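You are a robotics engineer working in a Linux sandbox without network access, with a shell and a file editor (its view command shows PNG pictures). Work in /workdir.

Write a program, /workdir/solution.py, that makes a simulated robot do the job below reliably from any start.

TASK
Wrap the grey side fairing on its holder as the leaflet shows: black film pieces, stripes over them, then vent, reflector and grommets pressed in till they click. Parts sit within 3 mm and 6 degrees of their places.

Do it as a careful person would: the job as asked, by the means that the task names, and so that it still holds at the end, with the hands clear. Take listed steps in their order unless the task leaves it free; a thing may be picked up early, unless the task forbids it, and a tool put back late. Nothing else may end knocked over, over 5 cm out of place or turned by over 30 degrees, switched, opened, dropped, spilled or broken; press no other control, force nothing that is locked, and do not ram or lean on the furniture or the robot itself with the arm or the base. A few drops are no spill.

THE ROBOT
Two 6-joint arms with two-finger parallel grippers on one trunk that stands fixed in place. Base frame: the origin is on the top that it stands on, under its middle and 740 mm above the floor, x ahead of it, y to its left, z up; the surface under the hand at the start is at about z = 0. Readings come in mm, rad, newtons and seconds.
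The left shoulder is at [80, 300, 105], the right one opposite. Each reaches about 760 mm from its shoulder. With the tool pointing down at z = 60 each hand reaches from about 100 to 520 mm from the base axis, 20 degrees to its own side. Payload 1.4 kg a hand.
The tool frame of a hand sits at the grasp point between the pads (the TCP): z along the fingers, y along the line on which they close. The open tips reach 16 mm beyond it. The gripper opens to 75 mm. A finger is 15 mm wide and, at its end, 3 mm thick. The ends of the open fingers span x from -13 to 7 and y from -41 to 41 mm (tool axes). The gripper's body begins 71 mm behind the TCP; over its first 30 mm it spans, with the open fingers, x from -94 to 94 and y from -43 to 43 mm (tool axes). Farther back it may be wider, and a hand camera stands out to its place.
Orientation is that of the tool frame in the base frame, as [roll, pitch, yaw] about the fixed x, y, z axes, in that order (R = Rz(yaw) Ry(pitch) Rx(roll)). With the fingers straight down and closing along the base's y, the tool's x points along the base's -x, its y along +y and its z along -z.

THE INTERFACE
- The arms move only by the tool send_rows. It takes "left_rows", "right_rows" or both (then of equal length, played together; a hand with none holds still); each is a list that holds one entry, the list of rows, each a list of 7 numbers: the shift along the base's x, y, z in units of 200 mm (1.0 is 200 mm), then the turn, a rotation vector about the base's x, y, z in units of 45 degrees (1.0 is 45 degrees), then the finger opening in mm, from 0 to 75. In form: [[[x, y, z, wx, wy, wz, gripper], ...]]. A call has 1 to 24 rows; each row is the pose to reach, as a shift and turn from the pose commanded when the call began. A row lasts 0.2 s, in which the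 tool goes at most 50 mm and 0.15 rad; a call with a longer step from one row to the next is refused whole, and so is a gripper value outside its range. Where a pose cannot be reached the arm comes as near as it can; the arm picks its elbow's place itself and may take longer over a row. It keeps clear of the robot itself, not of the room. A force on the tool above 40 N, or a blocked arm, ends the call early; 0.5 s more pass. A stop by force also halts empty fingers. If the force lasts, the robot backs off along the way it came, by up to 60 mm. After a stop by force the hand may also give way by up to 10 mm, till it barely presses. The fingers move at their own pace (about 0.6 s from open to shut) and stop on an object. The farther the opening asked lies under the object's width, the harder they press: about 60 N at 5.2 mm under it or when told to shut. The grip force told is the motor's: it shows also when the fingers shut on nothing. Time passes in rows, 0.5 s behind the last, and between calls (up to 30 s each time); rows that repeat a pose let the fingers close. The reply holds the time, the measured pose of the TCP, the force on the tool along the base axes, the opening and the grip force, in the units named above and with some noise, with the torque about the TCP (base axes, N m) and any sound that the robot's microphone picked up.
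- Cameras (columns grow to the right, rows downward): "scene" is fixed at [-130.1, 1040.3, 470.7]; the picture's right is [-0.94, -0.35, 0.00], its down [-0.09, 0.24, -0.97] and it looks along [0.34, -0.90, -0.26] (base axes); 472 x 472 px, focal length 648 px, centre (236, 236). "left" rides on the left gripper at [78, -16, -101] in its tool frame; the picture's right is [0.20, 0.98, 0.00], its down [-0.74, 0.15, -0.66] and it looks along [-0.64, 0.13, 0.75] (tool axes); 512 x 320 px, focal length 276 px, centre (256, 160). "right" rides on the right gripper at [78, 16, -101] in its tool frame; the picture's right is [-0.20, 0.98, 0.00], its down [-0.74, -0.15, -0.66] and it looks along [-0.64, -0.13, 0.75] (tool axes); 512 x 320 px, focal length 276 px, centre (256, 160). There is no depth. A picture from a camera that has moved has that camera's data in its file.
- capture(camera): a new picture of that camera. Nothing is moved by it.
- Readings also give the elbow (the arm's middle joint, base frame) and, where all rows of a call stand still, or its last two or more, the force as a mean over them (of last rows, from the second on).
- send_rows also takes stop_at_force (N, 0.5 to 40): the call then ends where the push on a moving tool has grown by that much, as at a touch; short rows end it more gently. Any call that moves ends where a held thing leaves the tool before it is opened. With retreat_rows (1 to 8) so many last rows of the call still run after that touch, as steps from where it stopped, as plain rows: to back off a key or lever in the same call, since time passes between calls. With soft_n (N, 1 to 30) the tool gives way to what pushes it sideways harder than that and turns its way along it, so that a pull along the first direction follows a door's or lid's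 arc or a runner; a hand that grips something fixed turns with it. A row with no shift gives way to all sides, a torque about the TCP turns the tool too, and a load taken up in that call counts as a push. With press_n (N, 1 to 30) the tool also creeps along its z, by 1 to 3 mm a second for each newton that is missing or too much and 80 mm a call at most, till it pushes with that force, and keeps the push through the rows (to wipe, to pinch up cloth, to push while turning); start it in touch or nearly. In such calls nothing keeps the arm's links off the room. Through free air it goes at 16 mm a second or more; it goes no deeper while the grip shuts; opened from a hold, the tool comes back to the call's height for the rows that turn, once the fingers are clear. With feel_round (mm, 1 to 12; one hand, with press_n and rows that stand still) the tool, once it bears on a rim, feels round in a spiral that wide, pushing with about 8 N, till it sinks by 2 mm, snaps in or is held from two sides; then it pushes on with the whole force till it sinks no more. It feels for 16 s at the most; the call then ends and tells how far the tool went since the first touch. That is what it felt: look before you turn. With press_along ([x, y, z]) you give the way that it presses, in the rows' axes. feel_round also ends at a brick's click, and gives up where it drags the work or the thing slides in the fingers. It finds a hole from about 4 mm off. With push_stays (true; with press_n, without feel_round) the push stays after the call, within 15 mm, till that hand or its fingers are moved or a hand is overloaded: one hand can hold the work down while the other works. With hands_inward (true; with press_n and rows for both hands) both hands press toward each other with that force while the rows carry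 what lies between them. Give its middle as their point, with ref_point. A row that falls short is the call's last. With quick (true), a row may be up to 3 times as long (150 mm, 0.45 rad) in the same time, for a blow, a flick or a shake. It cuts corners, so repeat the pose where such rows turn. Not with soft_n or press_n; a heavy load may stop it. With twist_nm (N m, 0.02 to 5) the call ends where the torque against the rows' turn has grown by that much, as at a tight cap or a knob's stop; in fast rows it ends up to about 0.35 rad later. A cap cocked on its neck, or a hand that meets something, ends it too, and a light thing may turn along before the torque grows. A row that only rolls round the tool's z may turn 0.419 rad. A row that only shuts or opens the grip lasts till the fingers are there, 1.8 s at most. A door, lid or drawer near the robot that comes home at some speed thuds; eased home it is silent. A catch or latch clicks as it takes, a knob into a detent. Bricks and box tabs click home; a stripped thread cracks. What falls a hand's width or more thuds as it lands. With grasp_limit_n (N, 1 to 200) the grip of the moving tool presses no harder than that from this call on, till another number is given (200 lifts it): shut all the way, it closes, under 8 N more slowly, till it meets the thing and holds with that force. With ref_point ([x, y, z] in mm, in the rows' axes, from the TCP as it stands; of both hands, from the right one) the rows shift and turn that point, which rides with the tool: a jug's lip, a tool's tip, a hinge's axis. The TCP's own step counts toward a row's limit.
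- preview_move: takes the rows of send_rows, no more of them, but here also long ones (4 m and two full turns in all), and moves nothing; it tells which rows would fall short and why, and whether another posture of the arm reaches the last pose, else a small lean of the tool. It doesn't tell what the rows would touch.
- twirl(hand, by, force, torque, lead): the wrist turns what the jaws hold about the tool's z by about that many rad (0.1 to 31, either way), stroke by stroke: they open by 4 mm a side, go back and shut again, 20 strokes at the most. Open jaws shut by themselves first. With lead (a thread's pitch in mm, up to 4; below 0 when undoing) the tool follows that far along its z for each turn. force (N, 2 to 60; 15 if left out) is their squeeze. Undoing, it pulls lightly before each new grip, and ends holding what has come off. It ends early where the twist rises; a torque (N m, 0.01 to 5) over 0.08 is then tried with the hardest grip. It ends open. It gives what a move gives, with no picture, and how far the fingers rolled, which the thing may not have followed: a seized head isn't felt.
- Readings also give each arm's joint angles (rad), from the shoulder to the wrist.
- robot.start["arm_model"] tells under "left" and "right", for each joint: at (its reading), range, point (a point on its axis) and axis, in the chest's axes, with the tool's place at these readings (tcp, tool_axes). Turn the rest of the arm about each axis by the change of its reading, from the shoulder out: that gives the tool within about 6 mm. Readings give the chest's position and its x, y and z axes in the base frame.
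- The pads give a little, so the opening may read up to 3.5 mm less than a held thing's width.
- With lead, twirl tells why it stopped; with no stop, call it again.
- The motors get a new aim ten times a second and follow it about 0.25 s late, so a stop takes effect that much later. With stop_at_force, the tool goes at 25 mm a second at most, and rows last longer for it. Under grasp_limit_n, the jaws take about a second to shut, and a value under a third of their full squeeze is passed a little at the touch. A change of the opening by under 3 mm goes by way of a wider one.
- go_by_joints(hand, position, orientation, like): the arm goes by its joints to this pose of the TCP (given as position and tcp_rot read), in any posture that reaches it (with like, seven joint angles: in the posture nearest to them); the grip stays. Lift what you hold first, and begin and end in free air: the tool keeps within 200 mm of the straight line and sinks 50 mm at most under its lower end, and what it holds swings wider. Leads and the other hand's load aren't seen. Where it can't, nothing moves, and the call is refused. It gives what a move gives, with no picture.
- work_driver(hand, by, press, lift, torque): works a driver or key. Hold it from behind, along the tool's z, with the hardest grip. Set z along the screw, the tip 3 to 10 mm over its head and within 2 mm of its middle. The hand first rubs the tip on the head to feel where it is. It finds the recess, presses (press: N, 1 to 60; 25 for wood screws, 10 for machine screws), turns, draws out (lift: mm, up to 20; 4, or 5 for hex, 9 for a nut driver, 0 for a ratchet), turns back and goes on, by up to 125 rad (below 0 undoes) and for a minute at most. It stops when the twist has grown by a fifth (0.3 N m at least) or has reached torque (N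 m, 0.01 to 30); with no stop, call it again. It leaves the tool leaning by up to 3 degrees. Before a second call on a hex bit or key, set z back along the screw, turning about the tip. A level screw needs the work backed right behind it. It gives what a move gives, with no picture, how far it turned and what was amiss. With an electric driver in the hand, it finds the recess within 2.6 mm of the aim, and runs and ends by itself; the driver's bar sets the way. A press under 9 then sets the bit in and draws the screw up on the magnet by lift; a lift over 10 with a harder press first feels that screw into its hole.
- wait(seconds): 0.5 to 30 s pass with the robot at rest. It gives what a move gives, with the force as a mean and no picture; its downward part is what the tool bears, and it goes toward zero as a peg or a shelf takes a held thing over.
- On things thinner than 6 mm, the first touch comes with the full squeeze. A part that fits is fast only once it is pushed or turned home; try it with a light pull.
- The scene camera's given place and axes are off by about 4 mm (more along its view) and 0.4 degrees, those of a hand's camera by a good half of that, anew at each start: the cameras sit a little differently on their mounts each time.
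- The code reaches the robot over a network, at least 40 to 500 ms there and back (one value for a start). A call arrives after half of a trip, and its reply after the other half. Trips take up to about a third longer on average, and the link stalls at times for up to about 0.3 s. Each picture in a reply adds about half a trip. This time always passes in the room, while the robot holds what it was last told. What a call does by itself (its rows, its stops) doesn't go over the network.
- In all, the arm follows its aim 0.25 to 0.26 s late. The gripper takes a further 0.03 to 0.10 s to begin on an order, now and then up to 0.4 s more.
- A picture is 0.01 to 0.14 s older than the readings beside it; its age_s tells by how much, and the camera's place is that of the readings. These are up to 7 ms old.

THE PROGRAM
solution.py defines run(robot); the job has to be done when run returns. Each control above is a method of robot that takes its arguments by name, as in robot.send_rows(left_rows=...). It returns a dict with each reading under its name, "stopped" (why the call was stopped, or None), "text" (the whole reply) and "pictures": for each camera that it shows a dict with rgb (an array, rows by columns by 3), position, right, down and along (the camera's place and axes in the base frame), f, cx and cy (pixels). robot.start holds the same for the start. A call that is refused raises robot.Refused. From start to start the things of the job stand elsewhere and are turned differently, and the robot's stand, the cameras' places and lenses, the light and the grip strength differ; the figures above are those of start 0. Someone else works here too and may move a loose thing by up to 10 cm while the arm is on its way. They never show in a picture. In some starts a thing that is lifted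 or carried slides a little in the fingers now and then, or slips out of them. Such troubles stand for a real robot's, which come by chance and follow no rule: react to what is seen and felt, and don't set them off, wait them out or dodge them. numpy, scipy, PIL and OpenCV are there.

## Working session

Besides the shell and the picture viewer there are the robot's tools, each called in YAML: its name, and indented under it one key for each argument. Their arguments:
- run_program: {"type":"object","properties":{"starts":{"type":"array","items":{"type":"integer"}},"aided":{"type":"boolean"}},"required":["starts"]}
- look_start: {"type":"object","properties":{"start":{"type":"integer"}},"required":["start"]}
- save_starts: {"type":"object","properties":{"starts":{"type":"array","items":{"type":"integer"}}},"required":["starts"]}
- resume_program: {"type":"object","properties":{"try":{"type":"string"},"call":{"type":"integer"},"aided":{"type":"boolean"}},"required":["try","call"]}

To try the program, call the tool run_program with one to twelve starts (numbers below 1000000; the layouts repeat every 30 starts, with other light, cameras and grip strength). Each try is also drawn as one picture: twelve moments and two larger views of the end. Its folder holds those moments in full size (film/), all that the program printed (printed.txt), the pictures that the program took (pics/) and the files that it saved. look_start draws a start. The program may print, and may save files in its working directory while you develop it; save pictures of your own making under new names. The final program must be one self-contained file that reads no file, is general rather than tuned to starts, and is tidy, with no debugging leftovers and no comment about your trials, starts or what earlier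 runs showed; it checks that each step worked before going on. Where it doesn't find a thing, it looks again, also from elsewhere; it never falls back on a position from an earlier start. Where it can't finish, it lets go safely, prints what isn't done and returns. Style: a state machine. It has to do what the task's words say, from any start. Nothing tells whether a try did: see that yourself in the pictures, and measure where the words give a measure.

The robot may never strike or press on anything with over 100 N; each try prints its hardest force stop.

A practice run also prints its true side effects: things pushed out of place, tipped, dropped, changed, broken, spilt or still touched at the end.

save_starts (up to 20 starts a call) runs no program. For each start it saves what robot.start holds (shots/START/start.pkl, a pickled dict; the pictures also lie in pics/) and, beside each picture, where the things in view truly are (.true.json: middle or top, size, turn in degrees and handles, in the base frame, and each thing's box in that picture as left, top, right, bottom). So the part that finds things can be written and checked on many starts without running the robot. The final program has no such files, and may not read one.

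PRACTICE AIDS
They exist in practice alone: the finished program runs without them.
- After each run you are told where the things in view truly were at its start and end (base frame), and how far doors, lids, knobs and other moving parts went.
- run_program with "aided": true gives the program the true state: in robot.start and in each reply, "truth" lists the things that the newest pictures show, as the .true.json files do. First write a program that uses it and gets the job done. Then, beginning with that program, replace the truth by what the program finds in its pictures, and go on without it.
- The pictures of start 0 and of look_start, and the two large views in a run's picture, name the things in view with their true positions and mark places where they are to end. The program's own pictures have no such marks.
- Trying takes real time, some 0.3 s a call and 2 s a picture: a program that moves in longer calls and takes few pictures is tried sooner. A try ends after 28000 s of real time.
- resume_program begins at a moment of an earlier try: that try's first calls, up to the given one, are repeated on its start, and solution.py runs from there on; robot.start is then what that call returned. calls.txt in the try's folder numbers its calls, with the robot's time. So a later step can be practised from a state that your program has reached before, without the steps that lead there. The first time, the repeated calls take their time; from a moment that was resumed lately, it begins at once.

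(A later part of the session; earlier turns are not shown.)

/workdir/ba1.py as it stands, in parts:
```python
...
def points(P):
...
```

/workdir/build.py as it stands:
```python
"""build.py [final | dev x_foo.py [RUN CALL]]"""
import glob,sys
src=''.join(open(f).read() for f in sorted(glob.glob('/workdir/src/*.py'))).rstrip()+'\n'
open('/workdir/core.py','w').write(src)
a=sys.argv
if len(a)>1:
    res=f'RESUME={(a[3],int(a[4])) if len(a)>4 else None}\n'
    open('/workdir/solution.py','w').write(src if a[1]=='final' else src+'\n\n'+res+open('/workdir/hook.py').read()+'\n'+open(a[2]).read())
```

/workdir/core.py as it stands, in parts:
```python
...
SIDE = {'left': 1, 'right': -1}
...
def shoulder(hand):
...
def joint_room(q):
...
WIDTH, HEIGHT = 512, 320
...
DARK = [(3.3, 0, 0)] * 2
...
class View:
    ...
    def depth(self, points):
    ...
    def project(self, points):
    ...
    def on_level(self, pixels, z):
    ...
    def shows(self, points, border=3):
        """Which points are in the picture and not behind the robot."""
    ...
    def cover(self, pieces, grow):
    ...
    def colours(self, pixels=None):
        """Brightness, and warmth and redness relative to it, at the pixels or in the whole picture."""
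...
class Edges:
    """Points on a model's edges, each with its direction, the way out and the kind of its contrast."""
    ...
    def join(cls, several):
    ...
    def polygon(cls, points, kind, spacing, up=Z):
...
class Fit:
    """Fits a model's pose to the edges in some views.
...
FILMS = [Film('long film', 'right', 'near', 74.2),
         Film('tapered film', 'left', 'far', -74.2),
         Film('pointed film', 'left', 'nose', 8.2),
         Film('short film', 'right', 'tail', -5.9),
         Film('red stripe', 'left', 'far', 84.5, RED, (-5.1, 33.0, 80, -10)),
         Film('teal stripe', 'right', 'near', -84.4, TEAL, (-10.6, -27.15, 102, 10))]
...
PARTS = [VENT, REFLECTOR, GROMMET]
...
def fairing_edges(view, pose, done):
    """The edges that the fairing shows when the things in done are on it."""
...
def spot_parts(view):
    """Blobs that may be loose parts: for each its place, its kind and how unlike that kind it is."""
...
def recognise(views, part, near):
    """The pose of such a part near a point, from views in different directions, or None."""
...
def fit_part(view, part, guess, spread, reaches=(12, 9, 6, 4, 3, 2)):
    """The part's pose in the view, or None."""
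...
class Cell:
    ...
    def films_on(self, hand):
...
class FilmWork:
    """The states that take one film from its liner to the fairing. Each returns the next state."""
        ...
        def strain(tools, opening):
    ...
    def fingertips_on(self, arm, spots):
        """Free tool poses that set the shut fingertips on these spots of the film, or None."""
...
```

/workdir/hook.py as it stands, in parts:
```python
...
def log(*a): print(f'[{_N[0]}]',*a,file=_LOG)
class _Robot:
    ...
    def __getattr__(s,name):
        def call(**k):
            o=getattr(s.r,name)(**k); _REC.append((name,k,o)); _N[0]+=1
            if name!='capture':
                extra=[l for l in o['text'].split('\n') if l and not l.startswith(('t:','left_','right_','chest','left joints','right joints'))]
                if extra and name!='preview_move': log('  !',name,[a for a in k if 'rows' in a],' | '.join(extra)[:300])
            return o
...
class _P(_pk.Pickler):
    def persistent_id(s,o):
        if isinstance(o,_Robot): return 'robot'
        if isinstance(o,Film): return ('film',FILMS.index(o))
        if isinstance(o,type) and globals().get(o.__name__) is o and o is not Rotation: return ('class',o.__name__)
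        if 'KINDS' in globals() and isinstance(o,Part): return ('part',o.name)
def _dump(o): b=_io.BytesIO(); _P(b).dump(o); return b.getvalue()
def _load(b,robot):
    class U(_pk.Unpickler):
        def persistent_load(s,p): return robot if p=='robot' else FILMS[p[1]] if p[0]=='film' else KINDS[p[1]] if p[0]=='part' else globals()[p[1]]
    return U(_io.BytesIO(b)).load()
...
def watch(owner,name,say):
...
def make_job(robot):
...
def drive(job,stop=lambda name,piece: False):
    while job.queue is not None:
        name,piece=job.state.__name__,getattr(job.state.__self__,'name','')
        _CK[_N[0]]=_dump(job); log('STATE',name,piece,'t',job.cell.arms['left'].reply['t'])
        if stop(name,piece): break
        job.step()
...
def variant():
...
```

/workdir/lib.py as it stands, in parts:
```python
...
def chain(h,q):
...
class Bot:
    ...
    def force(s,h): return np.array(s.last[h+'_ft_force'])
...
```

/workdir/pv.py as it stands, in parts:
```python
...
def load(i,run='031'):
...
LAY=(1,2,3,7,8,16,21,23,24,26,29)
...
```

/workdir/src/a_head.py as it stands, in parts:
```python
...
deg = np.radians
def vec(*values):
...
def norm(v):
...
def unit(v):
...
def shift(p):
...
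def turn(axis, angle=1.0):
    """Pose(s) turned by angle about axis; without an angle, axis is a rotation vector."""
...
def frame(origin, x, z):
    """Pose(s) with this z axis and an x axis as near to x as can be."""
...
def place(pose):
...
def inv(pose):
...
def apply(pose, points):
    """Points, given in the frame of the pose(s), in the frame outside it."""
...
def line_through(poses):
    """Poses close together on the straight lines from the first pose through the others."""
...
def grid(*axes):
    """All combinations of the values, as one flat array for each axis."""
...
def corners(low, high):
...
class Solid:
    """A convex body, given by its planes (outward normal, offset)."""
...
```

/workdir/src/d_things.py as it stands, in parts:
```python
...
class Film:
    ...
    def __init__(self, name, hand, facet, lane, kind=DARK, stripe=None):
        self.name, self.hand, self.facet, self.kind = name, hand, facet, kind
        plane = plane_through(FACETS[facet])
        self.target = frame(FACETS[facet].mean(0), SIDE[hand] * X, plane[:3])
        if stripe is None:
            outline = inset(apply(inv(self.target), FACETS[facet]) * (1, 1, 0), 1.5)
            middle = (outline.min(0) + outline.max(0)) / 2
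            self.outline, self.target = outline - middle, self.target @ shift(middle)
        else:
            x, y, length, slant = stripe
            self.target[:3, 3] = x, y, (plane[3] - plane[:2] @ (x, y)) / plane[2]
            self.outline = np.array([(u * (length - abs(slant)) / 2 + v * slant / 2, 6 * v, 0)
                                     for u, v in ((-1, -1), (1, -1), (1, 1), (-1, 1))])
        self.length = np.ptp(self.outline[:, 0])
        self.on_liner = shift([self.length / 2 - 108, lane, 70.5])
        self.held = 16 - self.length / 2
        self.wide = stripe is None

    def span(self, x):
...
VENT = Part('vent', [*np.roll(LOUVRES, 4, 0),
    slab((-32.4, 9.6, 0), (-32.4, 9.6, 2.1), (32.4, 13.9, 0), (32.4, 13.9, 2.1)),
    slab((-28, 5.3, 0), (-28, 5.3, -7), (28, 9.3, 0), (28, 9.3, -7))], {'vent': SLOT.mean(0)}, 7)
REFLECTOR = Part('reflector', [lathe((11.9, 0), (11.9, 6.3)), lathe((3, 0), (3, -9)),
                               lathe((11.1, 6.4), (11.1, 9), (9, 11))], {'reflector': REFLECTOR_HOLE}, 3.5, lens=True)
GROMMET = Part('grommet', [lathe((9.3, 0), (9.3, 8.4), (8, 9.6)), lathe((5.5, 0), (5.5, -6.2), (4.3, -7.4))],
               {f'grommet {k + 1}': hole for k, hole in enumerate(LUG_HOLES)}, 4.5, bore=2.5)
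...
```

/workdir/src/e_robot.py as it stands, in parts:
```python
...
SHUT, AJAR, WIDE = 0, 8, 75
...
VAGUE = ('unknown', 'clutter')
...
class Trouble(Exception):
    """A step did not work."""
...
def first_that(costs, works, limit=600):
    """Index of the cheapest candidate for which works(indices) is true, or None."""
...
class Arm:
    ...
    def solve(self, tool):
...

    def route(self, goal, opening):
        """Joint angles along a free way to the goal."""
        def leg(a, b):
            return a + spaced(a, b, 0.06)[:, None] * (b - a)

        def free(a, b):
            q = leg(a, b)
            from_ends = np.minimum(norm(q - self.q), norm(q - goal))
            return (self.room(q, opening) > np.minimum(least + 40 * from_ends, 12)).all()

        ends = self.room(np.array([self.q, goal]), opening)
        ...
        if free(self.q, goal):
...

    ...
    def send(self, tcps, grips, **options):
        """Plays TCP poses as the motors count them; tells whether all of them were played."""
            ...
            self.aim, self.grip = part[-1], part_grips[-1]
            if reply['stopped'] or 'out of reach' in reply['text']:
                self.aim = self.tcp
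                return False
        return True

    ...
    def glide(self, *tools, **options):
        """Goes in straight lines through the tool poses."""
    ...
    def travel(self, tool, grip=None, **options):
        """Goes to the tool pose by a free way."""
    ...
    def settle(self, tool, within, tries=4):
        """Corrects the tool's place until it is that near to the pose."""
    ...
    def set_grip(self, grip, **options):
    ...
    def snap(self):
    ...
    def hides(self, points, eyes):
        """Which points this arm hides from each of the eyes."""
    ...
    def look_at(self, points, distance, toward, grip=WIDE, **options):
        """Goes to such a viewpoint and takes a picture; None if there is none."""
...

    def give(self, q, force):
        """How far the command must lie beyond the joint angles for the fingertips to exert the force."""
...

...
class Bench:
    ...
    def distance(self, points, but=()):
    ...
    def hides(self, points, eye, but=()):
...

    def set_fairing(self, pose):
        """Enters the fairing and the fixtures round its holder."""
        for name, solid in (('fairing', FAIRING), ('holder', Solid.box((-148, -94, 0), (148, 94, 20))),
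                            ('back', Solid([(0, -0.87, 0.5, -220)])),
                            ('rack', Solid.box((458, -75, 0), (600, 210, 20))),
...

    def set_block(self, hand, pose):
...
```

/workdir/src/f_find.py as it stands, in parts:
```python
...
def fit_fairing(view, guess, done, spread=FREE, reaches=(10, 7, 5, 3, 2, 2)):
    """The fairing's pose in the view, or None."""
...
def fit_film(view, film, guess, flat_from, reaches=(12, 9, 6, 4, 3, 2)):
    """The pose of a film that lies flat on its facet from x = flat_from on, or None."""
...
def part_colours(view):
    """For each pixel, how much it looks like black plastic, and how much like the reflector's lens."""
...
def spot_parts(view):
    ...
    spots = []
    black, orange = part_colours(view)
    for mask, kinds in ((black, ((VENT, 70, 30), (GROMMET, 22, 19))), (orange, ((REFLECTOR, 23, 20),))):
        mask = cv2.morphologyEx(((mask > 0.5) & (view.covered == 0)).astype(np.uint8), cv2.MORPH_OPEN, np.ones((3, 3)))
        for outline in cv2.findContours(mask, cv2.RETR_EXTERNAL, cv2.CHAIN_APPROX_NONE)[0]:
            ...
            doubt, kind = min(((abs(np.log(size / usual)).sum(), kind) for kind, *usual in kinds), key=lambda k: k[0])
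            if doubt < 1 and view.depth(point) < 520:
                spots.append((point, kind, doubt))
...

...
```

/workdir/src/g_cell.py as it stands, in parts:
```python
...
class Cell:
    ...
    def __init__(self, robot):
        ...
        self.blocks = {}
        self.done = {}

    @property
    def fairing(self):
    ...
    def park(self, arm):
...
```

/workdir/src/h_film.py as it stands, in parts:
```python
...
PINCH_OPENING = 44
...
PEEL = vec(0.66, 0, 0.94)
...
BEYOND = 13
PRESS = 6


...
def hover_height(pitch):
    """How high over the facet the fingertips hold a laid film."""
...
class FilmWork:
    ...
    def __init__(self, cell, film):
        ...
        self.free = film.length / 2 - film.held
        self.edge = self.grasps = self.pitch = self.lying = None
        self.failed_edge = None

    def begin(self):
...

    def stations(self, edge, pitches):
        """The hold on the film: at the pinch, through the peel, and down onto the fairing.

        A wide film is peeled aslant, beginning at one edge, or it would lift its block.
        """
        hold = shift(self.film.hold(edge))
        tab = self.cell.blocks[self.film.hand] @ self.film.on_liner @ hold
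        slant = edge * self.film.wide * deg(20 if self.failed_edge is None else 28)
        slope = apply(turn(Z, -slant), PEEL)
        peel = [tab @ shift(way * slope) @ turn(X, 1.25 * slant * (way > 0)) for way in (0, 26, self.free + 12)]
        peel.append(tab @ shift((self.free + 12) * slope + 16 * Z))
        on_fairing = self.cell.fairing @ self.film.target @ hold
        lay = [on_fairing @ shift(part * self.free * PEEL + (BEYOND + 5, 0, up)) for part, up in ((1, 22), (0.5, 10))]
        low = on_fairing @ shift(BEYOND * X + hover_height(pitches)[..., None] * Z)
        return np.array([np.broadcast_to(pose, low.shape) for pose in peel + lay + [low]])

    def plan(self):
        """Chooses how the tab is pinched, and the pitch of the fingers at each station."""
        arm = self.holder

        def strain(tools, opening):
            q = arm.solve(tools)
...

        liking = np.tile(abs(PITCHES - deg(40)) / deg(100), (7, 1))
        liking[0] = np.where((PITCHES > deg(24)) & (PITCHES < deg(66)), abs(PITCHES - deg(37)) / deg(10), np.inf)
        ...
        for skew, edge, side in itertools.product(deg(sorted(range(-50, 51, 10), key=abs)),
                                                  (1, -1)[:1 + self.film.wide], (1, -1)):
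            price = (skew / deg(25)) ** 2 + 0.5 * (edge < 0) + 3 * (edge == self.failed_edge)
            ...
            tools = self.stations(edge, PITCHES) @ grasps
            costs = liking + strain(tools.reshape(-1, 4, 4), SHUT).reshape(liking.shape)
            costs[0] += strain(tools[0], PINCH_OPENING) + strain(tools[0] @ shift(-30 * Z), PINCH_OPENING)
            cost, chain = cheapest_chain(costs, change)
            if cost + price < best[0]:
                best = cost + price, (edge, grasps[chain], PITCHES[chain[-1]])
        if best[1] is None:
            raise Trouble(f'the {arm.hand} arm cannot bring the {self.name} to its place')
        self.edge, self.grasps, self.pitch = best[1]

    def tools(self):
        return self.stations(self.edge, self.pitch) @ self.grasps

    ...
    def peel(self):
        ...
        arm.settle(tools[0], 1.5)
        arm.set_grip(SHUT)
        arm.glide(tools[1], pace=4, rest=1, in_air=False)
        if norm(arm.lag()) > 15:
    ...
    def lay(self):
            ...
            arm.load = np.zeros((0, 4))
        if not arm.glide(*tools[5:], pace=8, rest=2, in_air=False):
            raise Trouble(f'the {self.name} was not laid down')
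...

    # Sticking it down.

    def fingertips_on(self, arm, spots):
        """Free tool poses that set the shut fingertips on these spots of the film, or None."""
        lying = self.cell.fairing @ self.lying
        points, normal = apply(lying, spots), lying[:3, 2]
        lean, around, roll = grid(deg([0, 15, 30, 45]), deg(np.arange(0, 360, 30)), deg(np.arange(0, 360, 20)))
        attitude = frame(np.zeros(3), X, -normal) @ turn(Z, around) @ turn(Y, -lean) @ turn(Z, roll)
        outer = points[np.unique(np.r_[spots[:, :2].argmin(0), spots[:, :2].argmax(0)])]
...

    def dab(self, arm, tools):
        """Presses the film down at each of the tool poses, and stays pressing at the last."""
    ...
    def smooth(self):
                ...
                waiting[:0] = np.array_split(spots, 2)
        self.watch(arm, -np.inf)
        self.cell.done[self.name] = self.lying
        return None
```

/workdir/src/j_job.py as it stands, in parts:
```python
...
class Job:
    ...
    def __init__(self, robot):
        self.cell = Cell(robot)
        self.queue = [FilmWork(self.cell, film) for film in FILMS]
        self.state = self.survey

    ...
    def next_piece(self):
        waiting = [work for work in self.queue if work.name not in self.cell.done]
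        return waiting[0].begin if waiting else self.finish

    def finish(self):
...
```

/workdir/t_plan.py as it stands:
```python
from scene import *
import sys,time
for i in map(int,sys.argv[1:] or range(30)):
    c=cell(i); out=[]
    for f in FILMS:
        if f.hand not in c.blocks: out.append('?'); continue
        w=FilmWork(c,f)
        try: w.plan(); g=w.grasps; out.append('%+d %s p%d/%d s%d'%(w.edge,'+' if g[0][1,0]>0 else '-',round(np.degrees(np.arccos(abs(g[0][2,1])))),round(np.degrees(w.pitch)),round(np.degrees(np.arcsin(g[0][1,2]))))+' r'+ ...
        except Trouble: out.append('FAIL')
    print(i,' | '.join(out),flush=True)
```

View /workdir/v/m.png

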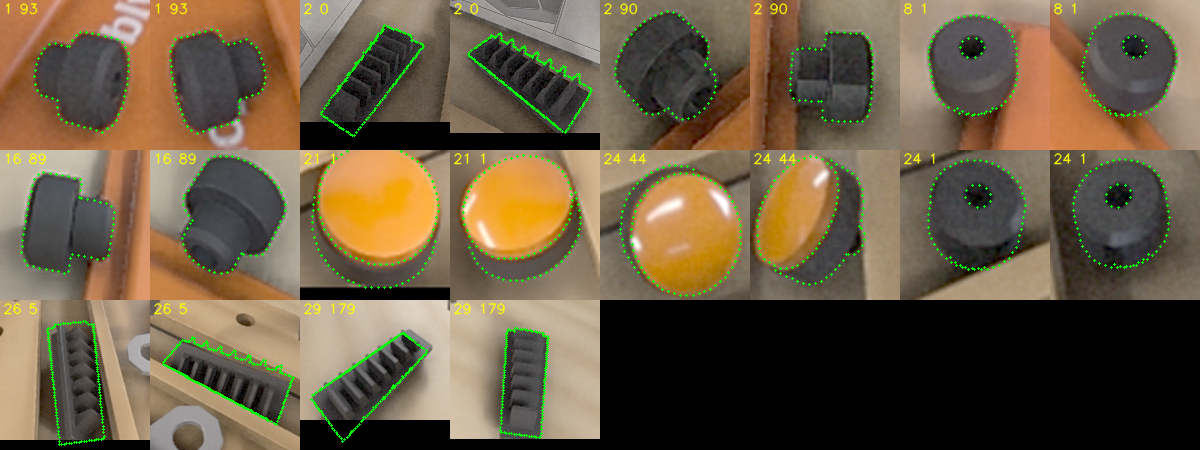

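```bash
cd /workdir; cat > src/i_part.py <<'E'
# ---------------------------------------------------------------------------- pressing parts in

# At the pick and at the hole, the hand first stops this far off and takes a picture.
STAND_OFF = 28
CLICK_FORCE = 24


class Search:
    """Looks over the bench, patch by patch, and keeps the blobs that may be parts."""

    def __init__(self, cell):
        self.cell, self.blobs = cell, []
        x, y = grid(np.arange(130, 620, 20), np.arange(-700, 440, 20))
        self.spots = np.c_[x, y, np.full(len(x), 21)]
        self.unseen, self.bare = np.ones(len(x), bool), np.zeros(len(x), bool)

    def arms_for(self, point):
        return sorted(self.cell.arms.values(), key=lambda arm: norm(shoulder(arm.hand) - point))

    def look(self, points, distance, toward, level=21):
        """A picture of the points, with everything blanked out that stands above that level; or None."""
        for arm in self.arms_for(points.mean(0)):
            self.cell.park(arm.other)
            view = arm.look_at(points, distance, toward)
            if view is not None:
                return self.cell.bench.blank_out(view, level)
        return None

    def forget(self, point, reach):
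        """Takes the bench round the point as not seen."""
        self.unseen |= norm(self.spots - point) < reach
        self.blobs = [blob for blob in self.blobs if norm(blob[0] - point) > reach]

    def scan(self, around, slant):
        """Looks at the best patch that is still unseen."""
        bench = self.cell.bench
        self.unseen &= bench.distance(self.spots, VAGUE) > 0
        spots = self.spots[self.unseen]
        if not len(spots):
            return
        near = norm(spots[:, None] - spots) < 110
        best = np.argmax(np.sqrt(near.sum(1)) / (norm(spots - around) + 120))
        view = self.look(spots[near[best]], 290, vec((spots[best, 0] - 250) / 800, slant, -1))
        self.unseen &= norm(self.spots - spots[best]) > 35
        if view is None:
            return
        floor = self.spots - 15 * Z
        sight = floor - view.eye
        seen = (view.shows(floor, 12) & ~bench.hides(floor, view.eye, VAGUE)
                & (norm(sight) < 440) & (unit(sight)[:, 2] < -0.6))
        self.unseen &= ~seen
        _, warm, _ = view.colours(view.project(floor[seen]))
        self.bare[seen] = (warm > 0.3) & (warm < 0.62)
        for blob in spot_parts(view):
            if norm(self.spots - blob[0]).min() < 25:
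                twins = [b for b in self.blobs if norm(b[0] - blob[0]) < 18 and b[1] is blob[1]]
                self.blobs = [b for b in self.blobs if norm(b[0] - blob[0]) >= 18 or b[1] is not blob[1]]
                self.blobs.append(min(twins + [blob], key=lambda b: b[2]))

    def examine(self, part, point):
        """The pose of such a part near the point, from close-ups in two directions; or None."""
        box = point + corners(-np.ones(3), np.ones(3)) * (part.radius, part.radius, 0) * 0.8 + 8 * Z
        outward = unit((point - shoulder(self.arms_for(point)[0].hand)) * (1, 1, 0))
        views = [self.look(box, 160, 0.75 * apply(turn(Z, aside), outward) - Z) for aside in deg([-50, 50])]
        views = [view for view in views if view is not None]
        return recognise(views, part, point) if views else None

    def find(self, part, around):
        """The pose of a loose part of this kind. The search spreads out from a point."""
        for slant in (0, 0.35, -0.35):
            while True:
                fussy = self.unseen.any()
                likely = [k for k, (_, kind, doubt, *_) in enumerate(self.blobs)
                          if (kind is part and doubt < 0.55) or (not fussy and kind.round == part.round)]
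                if likely:
                    point = self.blobs.pop(min(likely, key=lambda k: self.blobs[k][2]))[0]
                    pose = self.examine(part, point)
                    if pose is not None:
                        self.blobs = [b for b in self.blobs if norm(b[0] - place(pose)) > part.radius]
                        return pose
                    if fussy:
                        self.unseen |= norm(self.spots - point) < 110
                        around = point
                elif fussy:
                    self.scan(around, slant)
                else:
                    break
            self.unseen[:] = True
        raise Trouble(f'no loose {part.name} is to be seen')

    def free_spots(self):
        """Places on the bench where a part can be put down."""
        floor = self.spots * (1, 1, 0)
        taken = ~self.bare | (self.cell.bench.distance(self.spots - 15 * Z, VAGUE + ('bench',)) < 10)
        return floor[(norm(floor[:, None] - floor[taken]) > 30).all(1)]


class PartWork:
    """The states that take one part from the bench to its hole. Each returns the next state."""

    def __init__(self, cell, part):
        self.cell, self.part, self.name = cell, part, part.name
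        self.pose = self.arm = self.grasp = self.goal = self.hole = None
        self.last_seen = None

    def begin(self):
        self.pose = self.cell.search.find(self.part, place(self.cell.fairing) if self.last_seen is None else self.last_seen)
        self.last_seen = apply(self.pose, self.part.middle)
        return self.approach

    # Planning.

    def grasps(self, upright):
        """Tool poses in the part's frame, with how each is turned about the peg and leans from it."""
        part = self.part
        headings = range(0, 360, 15 if part.round else 180 if upright else 90)
        heading, lean = grid(deg(headings), deg(range(-50, 51, 10) if upright else range(-140, 141, 10)))
        height = np.where(part.round | (abs(np.sin(heading)) < 0.5), part.grip_at, 1)
        return shift(height[:, None] * Z) @ turn(Z, heading) @ turn(Y, lean + np.pi) @ shift(2.8 * Z), heading, lean

    def width(self, grasp, pieces=None):
        return np.ptp(self.part.pieces[0] @ grasp[:3, 1] if pieces is None else pieces @ grasp[:3, 1])

    def opening(self, grasp):
        return min(np.ptp(self.part.points @ grasp[:3, 1]) + (15 if self.part.round else 9), WIDE)

    def cost_of(self, arm, tools, opening, way_off):
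        """What speaks against these tool poses, and against the way to them; inf if they are not possible."""
        downward = np.arccos(np.clip(-tools[:, 2, 2], -1, 1))
        costs = np.where(downward < deg(66), (downward / deg(30)) ** 2 + np.maximum(tools[:, 2, 0], 0), np.inf)
        for poses in (tools, way_off):
            fine = np.isfinite(costs)
            costs[fine] += arm.strain(poses[fine], opening, ('clutter', 'holder floor'))
        return costs

    def picks(self, arm, upright):
        """The best few grasps for each lean: their costs, poses, headings and leans."""
        grasps, heading, lean = self.grasps(upright)
        tools = self.pose @ grasps
        costs = 8 * tools[:, 2, 1] ** 2
        openings = np.round([self.opening(grasp) for grasp in grasps], -1)
        for opening in np.unique(openings):
            same = openings == opening
            costs[same] += self.cost_of(arm, tools[same], self.opening(grasps[same][0]),
                                        tools[same] @ shift(-STAND_OFF * Z))
        best = [k for value in np.unique(lean)
                for k in np.argsort(np.where(lean == value, costs, np.inf))[:1 if self.part.round else 4]
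                if np.isfinite(costs[k]) and lean[k] == value]
        return [(costs[k], grasps[k], heading[k], lean[k]) for k in best]

    def ways_in(self, arm, pick):
        """The best way to bring the part, held so, to each of its free holes."""
        cost, grasp, heading, lean = pick
        spins = turn(Z, deg(np.arange(0, 360 if self.part.round else 1, 15)))
        for hole, at in self.part.places.items():
            if hole not in self.cell.done:
                goals = self.cell.fairing @ shift(at) @ spins
                tools = goals @ shift(2 * Z) @ grasp
                inward = unit((place(self.cell.fairing) - place(tools)) * (1, 1, 0))
                costs = (self.cost_of(arm, tools, self.opening(grasp) - 6, shift((STAND_OFF + 5) * Z) @ tools)
                         + 0.4 * (tools[:, :3, 0] * inward).sum(1))
                yield cost + costs.min(), arm, grasp, goals[costs.argmin()], hole

    def ways_down(self, arm, pick, spots):
        """The best way to put the part, held so, down on one of the spots as upright as can be."""
        cost, grasp, heading, lean = pick
        tilt = lean - np.clip(lean, -deg(50), deg(50))
        attitudes = turn(Z, deg(np.arange(0, 360, 30))) @ turn(Y, -tilt) @ turn(Z, -heading)
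        height = 1 - apply(attitudes[0], self.part.points)[:, 2].min()
        goals = (shift(spots + height * Z)[:, None] @ attitudes).reshape(-1, 4, 4)
        costs = self.cost_of(arm, goals @ grasp, self.opening(grasp), shift(STAND_OFF * Z) @ goals @ grasp)
        costs += norm(place(goals) - place(self.pose)) / 300
        return cost + costs.min() + 20 * abs(tilt), arm, grasp, goals[costs.argmin()], None

    def plan(self):
        """Chooses arm, grasp and hole. A part that lies, or that must change hands, is put down first."""
        upright = self.pose[2, 2] > np.cos(deg(12))
        picks = [(arm, pick) for arm in self.cell.arms.values() for pick in self.picks(arm, upright)]
        ways = [way for arm, pick in picks if upright for way in self.ways_in(arm, pick)]
        if not any(np.isfinite(way[0]) for way in ways):
            spots = self.cell.search.free_spots()
            wanted = vec(220, 0, 0) if upright else place(self.pose)
            spots = spots[np.argsort(norm(spots - wanted))[:24:2]]
            ways = [self.ways_down(arm, pick, spots) for arm, pick in picks if len(spots)]
        ways = [way for way in ways if np.isfinite(way[0])]
        if not ways:
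            raise Trouble(f'neither arm can take the {self.name} where it lies')
        _, self.arm, self.grasp, self.goal, self.hole = min(ways, key=lambda way: way[0])

    # Taking the part.

    def approach(self):
        """Brings the open fingers over the part, and makes sure where it is."""
        self.plan()
        arm = self.arm
        self.cell.park(arm.other)
        tool = self.pose @ self.grasp @ shift(-STAND_OFF * Z)
        arm.travel(shift(18 * Z) @ tool, self.opening(self.grasp))
        for _ in range(3):
            arm.glide(tool, pace=12, rest=3)
            fit = fit_part(arm.snap(), self.part, self.pose, (4, 4, 2.5, 0.02, 0.02, 0.01 if self.part.round else 0.06))
            if fit is None:
                self.cell.search.forget(self.last_seen, 120)
                raise Trouble(f'the {self.name} is no longer where it was')
            self.pose = fit.pose
            tool = self.pose @ self.grasp @ shift(-STAND_OFF * Z)
            if norm(place(tool) - place(arm.tool)) < 5:
                break
        return self.take

    def in_hand(self, view):
        """Sees how the part sits in the fingers; tells whether it was found."""
        guess = view.tool @ inv(self.grasp)
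        fit = fit_part(view, self.part, guess, (2, 2, 1.5, 0.04, 0.04, 0.01 if self.part.round else 0.05), (8, 5, 3, 2))
        if fit:
            self.grasp = inv(fit.pose) @ view.tool
        return bool(fit)

    def holds(self):
        return self.arm.opening > 8

    def take(self):
        arm, tool = self.arm, self.pose @ self.grasp
        arm.glide(tool @ shift(-16 * Z), tool, pace=6, rest=2)
        arm.settle(tool, 1.2)
        self.grasp = inv(self.pose) @ arm.tool
        arm.set_grip(SHUT, grasp_limit_n=30)
        self.grasp[:3, 3] -= self.grasp[:3, 1] * (self.grasp[:3, 1] @ (place(self.grasp) - self.part.grip_at * Z))
        arm.glide(shift(14 * Z) @ tool, shift(14 * Z) @ tool @ shift(-20 * Z), pace=8, rest=3)
        if not self.holds():
            raise Trouble(f'the {self.name} was not taken')
        self.in_hand(arm.snap())
        return self.set_down if self.hole is None else self.insert

    def carry(self, goal):
        """Brings the part to a pose over the goal."""
        arm = self.arm
        arm.load = np.c_[apply(inv(self.grasp), corners(self.part.low, self.part.high)), np.zeros(8)]
        try:
            arm.travel(shift((STAND_OFF + 5) * Z) @ goal @ self.grasp, pace=25, rest=3)
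        finally:
            arm.load = np.zeros((0, 4))
        if not self.holds():
            raise Trouble(f'the {self.name} has slipped out of the fingers')

    def let_go(self, opening):
        arm = self.arm
        arm.set_grip(opening, grasp_limit_n=200)
        arm.glide(arm.tool @ shift(-14 * Z), shift(14 * Z) @ arm.tool @ shift(-14 * Z), pace=8)

    def set_down(self):
        self.carry(self.goal)
        self.last_seen = apply(self.goal, self.part.middle)
        self.arm.glide(shift(-3 * Z) @ self.goal @ self.grasp, pace=5, rest=2, in_air=False)
        self.let_go(self.opening(self.grasp))
        self.cell.search.blobs.insert(0, (self.last_seen, self.part, -1))
        return self.begin

    # Putting it in.

    def insert(self):
        """Sets the peg into its hole."""
        arm, cell, part = self.arm, self.cell, self.part
        self.carry(self.goal)
        self.last_seen = place(self.goal)
        view = arm.snap()
        self.in_hand(view)
        view.cover([apply(view.tool @ inv(self.grasp), part.points)], 3)
        fit = Fit([view], lambda v, pose: fairing_edges(v, pose, cell.done), cell.fairing,
                  (2, 2, 1.5, 0.003, 0.003, 0.006), (7, 5, 3, 2))
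        if fit.found >= 20 and fit.share > 0.5:
            self.goal = fit.pose @ inv(cell.fairing) @ self.goal
        over = shift((part.depth + 3) * Z) @ self.goal @ self.grasp
        arm.glide(over, pace=6, rest=2)
        arm.settle(over, 0.8)
        arm.push(-Z, 10, feel_round=4)
        arm.push(-Z, CLICK_FORCE)
        arm.relax()
        self.let_go(self.opening(self.grasp) - 6)
        return self.press

    def press(self):
        """Presses on the part with the shut fingertips until it clicks."""
        arm = self.arm
        tools = arm.fingertips_on(apply(self.goal, self.part.high * Z)[None], Z)
        if tools is None:
            raise Trouble(f'the {self.name} cannot be pressed')
        arm.travel(shift(16 * Z) @ tools[0], SHUT)
        arm.glide(shift(5 * Z) @ tools[0], pace=6, rest=2)
        arm.push(-Z, CLICK_FORCE)
        arm.relax()
        arm.glide(shift(25 * Z) @ tools[0], pace=10, rest=2)
        self.cell.done[self.hole] = inv(self.cell.fairing) @ self.goal
        return None


E
python3 - <<'E'
s=open('src/e_robot.py').read()
s=s.replace('''    def route(self, goal, opening):''','''    def strain(self, tools, opening, touching=()):
        """What speaks against each tool pose when the other arm is away; inf if it is not possible."""
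        q = self.solve(tools)
        slack, room = joint_room(q), np.full(len(q), -np.inf)
        fine = slack > 0.03
        if fine.any():
            room[fine] = self.room(q[fine], opening, touching, alone=True)
        return np.where(room > 1, 12 * np.maximum(0.15 - slack, 0) + np.maximum(4 - room, 0) / 3, np.inf)

    def route(self, goal, opening):''')
s=s.replace('''    def give(self, q, force):''','''    def fingertips_on(self, points, normal):
        """Free tool poses that set the shut fingertips on these points of a surface, or None."""
        lean, around, roll = grid(deg([0, 15, 30, 45]), deg(np.arange(0, 360, 30)), deg(np.arange(0, 360, 20)))
        attitude = frame(np.zeros(3), X, -normal) @ turn(Z, around) @ turn(Y, -lean) @ turn(Z, roll)
        outer = points[np.unique(np.r_[points[:, :2].argmin(0), points[:, :2].argmax(0)])]
        q = self.solve(shift(np.vstack([outer + 3 * normal, outer + 22 * normal]))[:, None] @ attitude)
        slack = joint_room(q).min(0)
        costs = lean / deg(15) + 5 * np.maximum(0.3 - slack, 0) + 0.15 * norm(q[0] - self.q)

        def works(chosen):
            room = self.room(q[:, chosen].reshape(-1, 6), SHUT, ('fairing', 'clutter'))
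            return room.reshape(len(q), -1).min(0) > 5

        best = first_that(np.where(slack > 0.11, costs, np.inf), works)
        return None if best is None else shift(points) @ attitude[best]

    def push(self, direction, force, rows=6, **options):
        """Creeps along the direction till the tool pushes with the force."""
        self.send(np.array([self.aim] * rows), [self.grip] * rows, press_n=force,
                  press_along=[float(x) for x in direction], **options)

    def relax(self):
        """Ends a push."""
        self.send(np.array([self.tcp] * 2), [self.grip] * 2)

    def give(self, q, force):''')
s=s.replace('''    def set_fairing(self, pose):''','''    def blank_out(self, view, level):
        """Covers in the view what stands above the level, and the arms' feet."""
        pixels = np.dstack(np.meshgrid(np.arange(2, WIDTH, 4), np.arange(2, HEIGHT, 4)))
        hidden = self.hides(view.on_level(pixels, level), view.eye, VAGUE)
        view.covered |= cv2.dilate(np.kron(hidden, np.ones((4, 4))).astype(np.uint8), np.ones((5, 5)))
        view.cover([shoulder(hand) + corners((-45, -105, -105), (45, 105, -100)) for hand in SIDE], 3)
        return view

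    def set_fairing(self, pose):''')
s=s.replace('''                            ('back', Solid([(0, -0.87, 0.5, -220)])),''','''                            ('board', Solid.box((-156, 129, 0), (134, 185, 16))),
                            ('back', Solid([(0, -0.87, 0.5, -213)])),''')
open('src/e_robot.py','w').write(s)
s=open('src/g_cell.py').read()
s=s.replace("        self.done = {}\n","        self.done = {}\n        self.search = Search(self)\n")
open('src/g_cell.py','w').write(s)
s=open('src/j_job.py').read()
s=s.replace("        self.queue = [FilmWork(self.cell, film) for film in FILMS]\n","        self.queue = ([FilmWork(self.cell, film) for film in FILMS]\n                      + [PartWork(self.cell, part) for part in PARTS for _ in part.places])\n")
s=s.replace('''        waiting = [work for work in self.queue if work.name not in self.cell.done]
        return waiting[0].begin if waiting else self.finish
''','''        self.work = self.queue.pop(0) if self.queue else None
        return self.finish if self.work is None else self.work.begin
''')
open('src/j_job.py','w').write(s)
s=open('hook.py').read()
s=s.replace("if 'KINDS' in globals() and isinstance(o,Part): return ('part',o.name)","if isinstance(o,Part): return ('part',PARTS.index(o))").replace("KINDS[p[1]]","PARTS[p[1]]")
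s+='''watch(Search,'examine',lambda r,s,part,p: log('examine',part.name,p.round(),None if r is None else (place(r).round(1),'tilt %.0f'%np.degrees(np.arccos(min(1,r[2,2]))))))
watch(Search,'scan',lambda r,s,a,b: log('scan unseen',s.unseen.sum(),[(x[1].name[0],*x[0][:2].round().astype(int).tolist(),round(float(x[2]),1)) for x in s.blobs]))
watch(PartWork,'plan',lambda r,s: log('plan',s.name,s.arm.hand,s.hole,'pick z',(s.pose@s.grasp)[:3,2],'x',(s.pose@s.grasp)[:3,0],'place z',(s.goal@s.grasp)[:3,2],'x',(s.goal@s.grasp)[:3,0],place(s.goal).round()))
watch(PartWork,'in_hand',lambda r,s,v: log('in_hand',r,'tips',place(s.grasp),'z',s.grasp[:3,2],'opening',s.arm.opening))
_JOB=[]
def _pushlog(r,s,d,f,*a,**k):
    w=_JOB[0].work; log('push',f,k,'force',s.force,'tips-goal',apply(inv(w.goal),place(s.tool))-place(w.grasp),'op',s.opening,'t',s.reply['t'])
watch(Arm,'push',_pushlog)
'''
s=s.replace("    while job.queue is not None:\n","    _JOB[:]=[job]\n    while job.queue is not None:\n").replace("if l and not l.startswith(('t:',","if l and not l.startswith(('stops so far','t:',")
open('hook.py','w').write(s)
E
python3 build.py; python3 - <<'E'
from pv import *
import time
for i in LAY:
    V,F,B=load(i); c=cell(i); c.calibration.fairing=F; c.bench.set_fairing(F)
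    for h,b in B.items(): c.set_block(h,b)
    off=place(F)-place(cell(i).fairing); T={(t['name'],tuple(t['centre'])) for v in V for t in v.truth or [] if t['name'].split()[-1] in ('grille','grommet','reflector')}
    good={t:[] for t in T}; bad=[]
    for v in V:
        if v.tag!='search': continue
        for p,k,d in spot_parts(c.bench.blank_out(v,21)):
            if norm(c.search.spots-p).min()>25: continue
            t=min(T,key=lambda t:norm(vec(*t[1])+off-p))
            if norm(vec(*t[1])+off-p)<22: good[t].append(f'{k.name[0]}{d:.1f}')
            else: bad.append(f'{k.name[0]}{d:.1f}@{(p-place(F))[:2].round().astype(int)}')
    print(i,' | '.join(t[0].split()[1][0]+':'+','.join(g) for t,g in good.items()),' BAD',*bad)
E
```

```text
1 g:g0.8,g0.5 | r:r0.1,r0.2,r0.2 | g:g0.2,g0.0,g0.2,g0.7,g0.9,g0.1 | g:g0.3 | v:v0.2  BAD g0.6@[  29 -267] g0.4@[  43 -211] v0.6@[  48 -317] v0.7@[ 171 -578] g0.6@[   9 -322] g0.8@[  12 -253] g0.7@[ -20 -541] v0.3@[ -28 -556] v0.5@[ -72 -753]
2 g:g0.1,g0.0 | r:r0.2 | v:g0.5,v0.1 | g:g0.2,g0.2 | g:g0.1,g0.3,g0.4  BAD g0.5@[155  96] g0.8@[  6 363] g0.7@[ -6 251] v1.0@[156 106] v1.0@[ -90 -268] v0.3@[  52 -380] g0.0@[  46 -275] g0.9@[ 185 -566] v0.8@[-11 324] g0.9@[ -88 -270]
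3 g:g0.1 | g:g0.3,g0.3,g0.3 | v:v0.3,g0.8,v0.4 | r:r0.8,r0.1,r0.2 | g:g0.4,g0.3  BAD g0.3@[-97 261] v0.7@[  53 -268] g0.5@[  91 -660] g0.1@[  37 -658] g0.9@[ 173 -577] g0.4@[ 10 298] g0.3@[ -13 -605] v0.2@[  14 -312]
7 g:g0.2,g0.1 | g:g0.1 | r:r0.1 | g:g0.2,g0.3 | v:v0.1  BAD g0.5@[-125  180] g0.8@[  49 -317] g0.4@[  49 -230] v0.3@[  41 -273] g0.4@[  37 -187] g0.7@[  7 397] g0.4@[  -1 -249]
8 g:g0.7,g0.2,g0.7,g0.5 | v:v0.2,v0.9 | g:g0.4,g0.1,g0.4,g0.4 | g:g0.3 | r:r0.1  BAD g0.7@[ 61 286] v1.0@[156 108] v0.8@[ 76 407] g0.5@[  44 -276] g0.2@[  11 -188] v0.8@[  52 -290]
16 r:r0.2,r0.2 | g:g0.4,g0.2,g0.3 | v:v0.3,v0.3,v0.2 | g:g0.2,g0.2 | g:g0.0,g0.3  BAD g0.7@[157 100] g0.7@[  7 337] g0.5@[ 17 228] v1.0@[158 104] g0.5@[  36 -146] v0.6@[  58 -312] g0.2@[  53 -205] v0.5@[  19 -292] g0.4@[ 32 291]
21 g:g0.2,g0.3,g0.5 | g:g0.6,g0.3,g0.2,g0.5,g0.5 | r:r0.1 | g:g0.5 | v:v0.7,v0.1  BAD v0.9@[  52 -353] g0.4@[  48 -243] g0.1@[   1 -235] g0.1@[-13 341] g0.2@[ 44 244]
23 r:r0.2,r0.1 | g:g0.1,g0.1 | g:g0.1,g0.0,g0.0 | v:v0.2,v0.2,g0.7 | g:g0.1  BAD g0.4@[158  95] g0.1@[-49 306] g0.4@[ -40 -583] v1.0@[-189 -240] g0.8@[-47 283] g0.6@[-167  170] v0.9@[160 111] v0.5@[  52 -323] g0.4@[  53 -224] g0.6@[-26 364] g0.2@[-55 256]
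24 r:r0.1,r0.4 | g:g0.3 | g:g0.1,g0.6,g0.2 | v:v0.1,v0.1,v0.4,g0.7 | g:g0.1  BAD g0.4@[ 62 306] g0.4@[ 32 282] v0.2@[  16 -275] g0.5@[  13 -198] v0.9@[  39 -313] v0.2@[  31 -350] g0.7@[  33 -247] g0.6@[  9 217]
26 g:g0.5,g0.0 | r:r0.1,r0.1 | g:g0.5,g0.2,g0.6,g0.5 | v:v0.0,v0.7 | g:g0.3,g0.2,g0.0  BAD g0.9@[ -12 -605] g0.6@[  19 -262] g0.4@[-84 361] g0.3@[-45 264] v0.1@[  26 -732] g0.8@[   6 -304] v1.0@[-155 -279] v0.5@[ -26 -307] g0.2@[  -8 -234] v1.0@[-199  371]
29 g:g0.3,g0.1,g0.4 | g:g0.4 | g:g0.6 | v:v0.2,g0.8 | r:r0.4,r0.1,g0.5,r0.2 | r:  BAD g0.5@[158  91] v0.5@[ -23 -585] g0.9@[  30 -305] v0.6@[  49 -332] g0.1@[  36 -239] v0.8@[  9 283]
```

```bash
cd /workdir; python3 - <<'E'
s=open('src/i_part.py').read()
s=s.replace('''            if view is not None:
                return self.cell.bench.blank_out(view, level)
''','''            if view is not None:
                view.cover([apply(block @ film.on_liner, film.outline)
                            for hand, block in self.cell.blocks.items() for film in self.cell.films_on(hand)], 7)
                return self.cell.bench.blank_out(view, level)
''')
s=s.replace("        self.unseen &= bench.distance(self.spots, VAGUE) > 0\n","        possible = (bench.distance(self.spots, VAGUE) > 0) & (apply(inv(self.cell.fairing), self.spots)[:, 0] < 450)\n        self.unseen &= possible\n")
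s=s.replace("if norm(self.spots - blob[0]).min() < 25:","if norm(self.spots[possible] - blob[0]).min() < 25:")
s=s.replace("('clutter', 'holder floor')","('clutter',)")
a=s.index("    def width(self"); b=s.index("    def opening(self"); s=s[:a]+s[b:]
open('src/i_part.py','w').write(s)
s=open('src/f_find.py').read()
s=s.replace('''            if doubt < 1 and view.depth(point) < 520:''','''            doubt += 0.25 * blocked[outline[:, 0, 1], outline[:, 0, 0]].any()
            if doubt < 1.1 and view.depth(point) < 520:''').replace('''    black, orange = part_colours(view)
    for mask, kinds''','''    black, orange = part_colours(view)
    blocked = cv2.dilate(view.covered, np.ones((3, 3)), borderValue=1)
    for mask, kinds''')
open('src/f_find.py','w').write(s)

s=open('src/h_film.py').read()
a=s.index("    def stations(self"); b=s.index("    def plan(self")
s=s[:a]+'''    def stations(self, edge, pitches):
        """The hold on the film: at the pinch, through the peel, and down onto the fairing.

        A broad film is peeled aslant, beginning at one edge, or it would lift its block.
        """
        film = self.film
        hold = shift(film.hold(edge))
        tab = self.cell.blocks[film.hand] @ film.on_liner @ hold
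        slant = edge * deg(20 * film.broad + 10 * (self.failed_edge is not None))
        roll = slant * (0.68 if np.allclose(film.hold(1), film.hold(-1), atol=8) else 1.25)
        slope = apply(turn(Z, -slant), PEEL)
        pinch = tab @ shift(HINGE * ((1 - np.cos(pitches))[..., None] * X + np.sin(pitches)[..., None] * Z))
        peel = [tab @ shift(way * slope) @ turn(X, roll) for way in (26, self.free + 12)]
        peel.append(tab @ shift((self.free + 12) * slope + 16 * Z))
        on_fairing = self.cell.fairing @ self.aim @ hold
        lay = [on_fairing @ shift(part * self.free * PEEL + (BEYOND + 5, 0, up)) for part, up in ((1, 22), (0.5, 10))]
        low = on_fairing @ shift(BEYOND * X + hover_height(pitches)[..., None] * Z)
        return np.array(np.broadcast_arrays(pinch, *peel, *lay, low))

'''+s[b:]
a=s.index("        def strain(tools"); b=s.index("        liking = np.tile")
s=s[:a].rstrip('\n')+'\n'+s[b:]
s=s.replace("strain(tools.reshape","arm.strain(tools.reshape").replace("costs[0] += strain(tools[0], PINCH_OPENING) + strain(","costs[0] += arm.strain(tools[0], PINCH_OPENING) + arm.strain(")
s=s.replace("PITCHES[chain[-1]])","PITCHES[chain])").replace("self.edge, self.grasps, self.pitch = best[1]","self.edge, self.grasps, self.pitches = best[1]")
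s=s.replace("        return self.stations(self.edge, self.pitch) @ self.grasps","        return self.stations(self.edge, self.pitches).diagonal().transpose(2, 0, 1) @ self.grasps")
s=s.replace("        self.edge = self.grasps = self.pitch = self.lying = None\n        self.failed_edge = None\n","        self.edge = self.grasps = self.pitches = self.lying = self.failed_edge = None\n        self.aim, self.landings = film.target, 0\n")
s=s.replace("PRESS = 6\n","# The fingertips pinch a tab this far before the block's edge, on which it hinges.\nHINGE = 8\nPRESS = 6\n")
s=s.replace("(1, -1)[:1 + self.film.wide], (1, -1))","(1, -1)[:1 + self.film.wide], (1, -1))")
s=s.replace("        arm.set_grip(SHUT)\n","        arm.set_grip(6)\n        arm.set_grip(SHUT)\n")
a=s.index("        if not arm.glide(*tools[5:]"); b=s.index("    # Sticking it down.")
s=s[:a]+'''        return self.land

    def land(self):
        if not self.holder.glide(*self.tools()[5:], pace=8, rest=2, in_air=False):
            raise Trouble(f'the {self.name} was not laid down')
        self.lying = self.film.target @ shift(BEYOND * X)
        self.landings += 1
        return self.align

    # Putting it in its place.

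    def measure(self, view, flat_from):
        """Sees where the film lies in the fairing's frame; tells whether it was found."""
        fairing = fit_fairing(view, self.cell.fairing, self.cell.done, reaches=(7, 5, 3, 2, 2))
        if fairing is None:
            return False
        hold = shift(self.film.hold(self.edge))
        swivels = hold @ turn(Z, deg([0, -6, 6, -12, 12])) @ inv(hold)
        fits = [fit_film(view, self.film, fairing.pose @ self.lying @ swivel, flat_from) for swivel in swivels]
        fit = max(filter(None, fits), key=lambda fit: fit.found, default=None)
        if fit:
            self.lying = inv(fairing.pose) @ fit.pose
        return bool(fit)

    def watch(self, arm, flat_from):
        """Measures the film with an arm's camera, from where it is or else from a better place."""
        target = self.cell.fairing @ self.film.target
        outline = Edges.polygon(self.film.outline, DARK, 12).points
        points = apply(target, outline[outline[:, 0] > flat_from] + 2 * Z)
        if self.watching is arm and self.measure(arm.snap(), flat_from):
            return
        inward = vec(0, -SIDE[arm.hand], 0)
        for aside in (0.3 * X, 0.7 * X, -0.2 * X, 0.3 * X + 0.5 * inward):
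            view = arm.look_at(points, 195, 0.35 * inward + aside - target[:3, 2])
            arm.other.claim = []
            if view is not None and self.measure(view, flat_from):
                self.watching = arm
                return
        raise Trouble(f'the {self.name} is not to be seen on the fairing')

    def misfit(self, pose=None):
        """How far the film's worst corner lies from its place."""
        return norm(apply(self.lying if pose is None else pose, self.film.outline)
                    - apply(self.film.target, self.film.outline)).max()

    def align(self):
        """While the helper watches, the holder draws the film back to its place."""
        arm, film, fairing = self.holder, self.film, self.cell.fairing
        facet, height = fairing @ film.target, hover_height(self.pitches[-1])
        flat_from = film.held + 1.8 * height
        arm.claim = list(arm.solve(self.tools()[4:6]))
        self.watch(self.helper, flat_from)
        arm.claim = []
        self.aim = film.target @ shift(BEYOND * X) @ inv(self.lying) @ self.aim
        for _ in range(2):
            if place(inv(film.target) @ self.lying)[0] < 4:
                break
            tool = facet @ shift(-OVERSTEER * X) @ inv(fairing @ self.lying) @ arm.tool
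            tool = shift((height - apply(inv(facet), place(tool))[2]) * facet[:3, 2]) @ tool
            arm.glide(tool, pace=7, rest=3, in_air=False)
            self.lying = film.target
            self.watch(self.helper, flat_from)
        if self.misfit() < 1.5 + 0.25 * self.landings:
            return self.tack
        if self.landings > 7:
            raise Trouble(f'the {self.name} does not come to its place')
        return self.lift

    def lift(self):
        """The glue clings where the film has landed, so it is lifted off for a better landing."""
        arm, tools = self.holder, self.tools()
        if arm.room(arm.solve(line_through(tools[:3:-1])), touching=tuple(self.cell.bench.solids)[1:]).min() < 0:
            self.cell.park(self.helper)
            self.watching = None
        arm.glide(tools[6] @ shift(-3 * Z), tools[5], tools[4], pace=10, rest=4)
        return self.land

'''+s[b:]
s=s.replace("HINGE = 8\n","HINGE = 8\n# A dragged film stops this far short of the command.\nOVERSTEER = 1.5\n").replace("self.lying = self.failed_edge = None","self.lying = self.failed_edge = self.watching = None")
a=s.index("        lying = self.cell.fairing @ self.lying\n        points, normal"); b=s.index("    def dab(")
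s=s[:a]+'''        lying = self.cell.fairing @ self.lying
        return arm.fingertips_on(apply(lying, spots), lying[:3, 2])

'''+s[b:]
s=s.replace("        self.watch(arm, -np.inf)\n","        self.watching = None\n        self.watch(arm, -np.inf)\n")
open('src/h_film.py','w').write(s)
s=open('src/d_things.py').read()
s=s.replace("        self.wide = stripe is None\n","        self.wide, self.broad = stripe is None, np.ptp(self.outline[:, 1]) > 55\n")
open('src/d_things.py','w').write(s)
s=open('src/e_robot.py').read()
s=s.replace('''            if reply['stopped'] or 'out of reach' in reply['text']:
                self.aim = self.tcp
''','''            if reply['stopped'] or 'out of reach' in reply['text']:
                self.aim = self.tcp
''')
open('src/e_robot.py','w').write(s)
E
sed -i 's/round(np.degrees(w.pitch))/round(np.degrees(w.pitches[-1]))/' t_plan.py; python3 build.py; python3 t_plan.py 0 9 21 | cut -c1-180
cat > x_mix.py <<'E'
@dev
def run(robot):
    job=make_job(robot); v=variant()
    if v%2==0: job.queue=job.queue[6:]
    if v==3:
        al=FilmWork.align
        def align(s):
            r=al(s); return s.lift if s.landings<5 else r
        FilmWork.align=align
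    drive(job,lambda n,p: (v==3 and n=='tack') or job.cell.arms['left'].reply['t']>400)
E
python3 build.py dev x_mix.py; python3 - <<'E'
from scene import *
import time
K={'black vent grille':VENT,'rubber grommet':GROMMET,'orange reflector':REFLECTOR}
for i in range(0,30):
    c=cell(i); c.search.bare[:]=True; out=[]; t0=time.time()
    for t in c.things:
        if t['name'] not in K: continue
        w=PartWork(c,K[t['name']]); w.pose=shift(t['centre'])@turn(Z,deg(t['yaw']))@turn(X,deg(t['tilt']))@shift(-w.part.middle)
        try: w.plan(); out.append(f"{w.name[0]}{w.arm.hand[0].upper()} {(w.hole or 'DOWN')[-4:]} {np.degrees(np.arccos(min(1,-w.grasp[2,2]))):.0f}")
        except Trouble: out.append(w.name[0]+' FAIL'+str(t['centre']))
    print(i,' | '.join(out),round(time.time()-t0,1))
E
```

```text
0 +1 + p30/35 s20 r0000000 | +1 + p65/35 s-10 r0000000 | +1 - p60/45 s-10 r0000000 | -1 + p35/50 s-10 r0000000 | +1 + p55/35 s10 r0000000 | +1 + p35/70 s-20 r0000001
9 +1 + p35/35 s20 r0000000 | FAIL | +1 - p40/65 s0 r0000000 | +1 - p35/50 s-20 r0000000 | +1 - p40/35 s10 r0000000 | +1 + p35/35 s0 r0000000
21 +1 + p35/35 s0 r0000000 | +1 + p35/30 s10 r0000000 | -1 + p35/45 s20 r0000000 | +1 + p35/50 s0 r0000000 | +1 + p55/35 s10 r0000000 | +1 + p35/35 s-10 r0000000
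0 vR vent 10 | gR et 2 0 | gR et 2 10 0.6
1 vL vent 10 | gR et 2 0 | gR DOWN 80 | gR et 2 20 1.2
2 vR vent 40 | rL ctor 0 | gR et 2 0 | gR et 2 0 | g FAIL[300.0, -295.0, 9.0] 0.8
3 vL vent 10 | rL ctor 10 | gL et 3 0 | gL et 3 20 | gR et 2 10 0.9
4 vL vent 10 | gR et 2 20 | gR et 2 20 | gR et 2 0 0.8
5 vL vent 20 | rL ctor 10 | gL et 3 20 | gR et 2 10 | gR et 2 20 0.7
6 vL vent 10 | rR ctor 0 | gR et 2 10 | gR et 2 0 0.8
7 vR vent 0 | rR ctor 0 | gR et 2 0 | gR et 2 0 | gR et 2 0 1.2
8 vL vent 10 | rL ctor 10 | gR et 2 0 | gR et 2 0 | g FAIL[556.0, -523.0, 9.0] 1.2
9 vL vent 10 | rL ctor 0 | gR et 2 20 | gR et 2 10 | gR et 2 0 0.9
10 vL vent 20 | rR ctor 0 | gL et 3 0 | gR et 2 0 | gR et 2 10 1.5
11 vL vent 10 | rL ctor 10 | gR et 2 10 | gR et 2 10 | gR et 2 10 0.9
12 vL vent 10 | rL ctor 0 | gL et 3 10 | gL et 3 0 | gL et 3 20 1.0
13 v FAIL[149.0, 255.0, 10.0] | rL ctor 10 | gL et 3 0 | gL et 3 10 | gR et 2 10 1.4
14 rL ctor 10 | gR et 2 10 | gL et 3 0 | gR et 2 20 1.2
15 vL vent 20 | rL DOWN 20 | gR et 2 20 | gR et 2 0 | gR et 2 10 0.9
16 vL DOWN 0 | rL DOWN 30 | gR et 2 0 | gR DOWN 80 | gR et 2 0 1.7
17 vL vent 0 | rR ctor 0 | gR et 2 20 | gR et 2 20 | gL et 2 10 1.0
18 vL vent 10 | rL DOWN 30 | gL DOWN 110 | gR et 2 0 0.7
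19 vR vent 20 | rR DOWN 20 | gR et 2 0 | gL et 3 10 0.9
20 vL vent 20 | gR et 2 0 | gR et 2 0 | gR et 2 0 1.5
21 vL vent 20 | rR DOWN 20 | gR et 2 0 | gR et 2 0 | gR et 2 10 1.2
22 vL vent 10 | rR ctor 0 | gL et 3 10 | gR et 2 20 | gR et 2 0 1.1
23 vR vent 0 | rR ctor 0 | gR et 2 0 | gR et 2 10 | g FAIL[429.0, -563.0, 9.0] 0.9
24 vL vent 20 | r FAIL[438.0, -51.0, 9.0] | gR et 2 0 | gR et 2 10 0.7
25 vL vent 10 | gR et 2 10 | gR et 2 0 0.7
26 v FAIL[427.0, -18.0, 11.0] | rL ctor 0 | gR et 2 20 | gR et 2 0 | gR et 2 0 1.5
27 vL vent 10 | gR et 2 0 | gR DOWN 70 0.7
28 vL vent 0 | rL ctor 0 | gR et 2 0 | gL et 2 10 1.0
29 vL vent 20 | rR ctor 0 | gR et 2 0 | gR DOWN 70 | gR et 2 20 0.9
```

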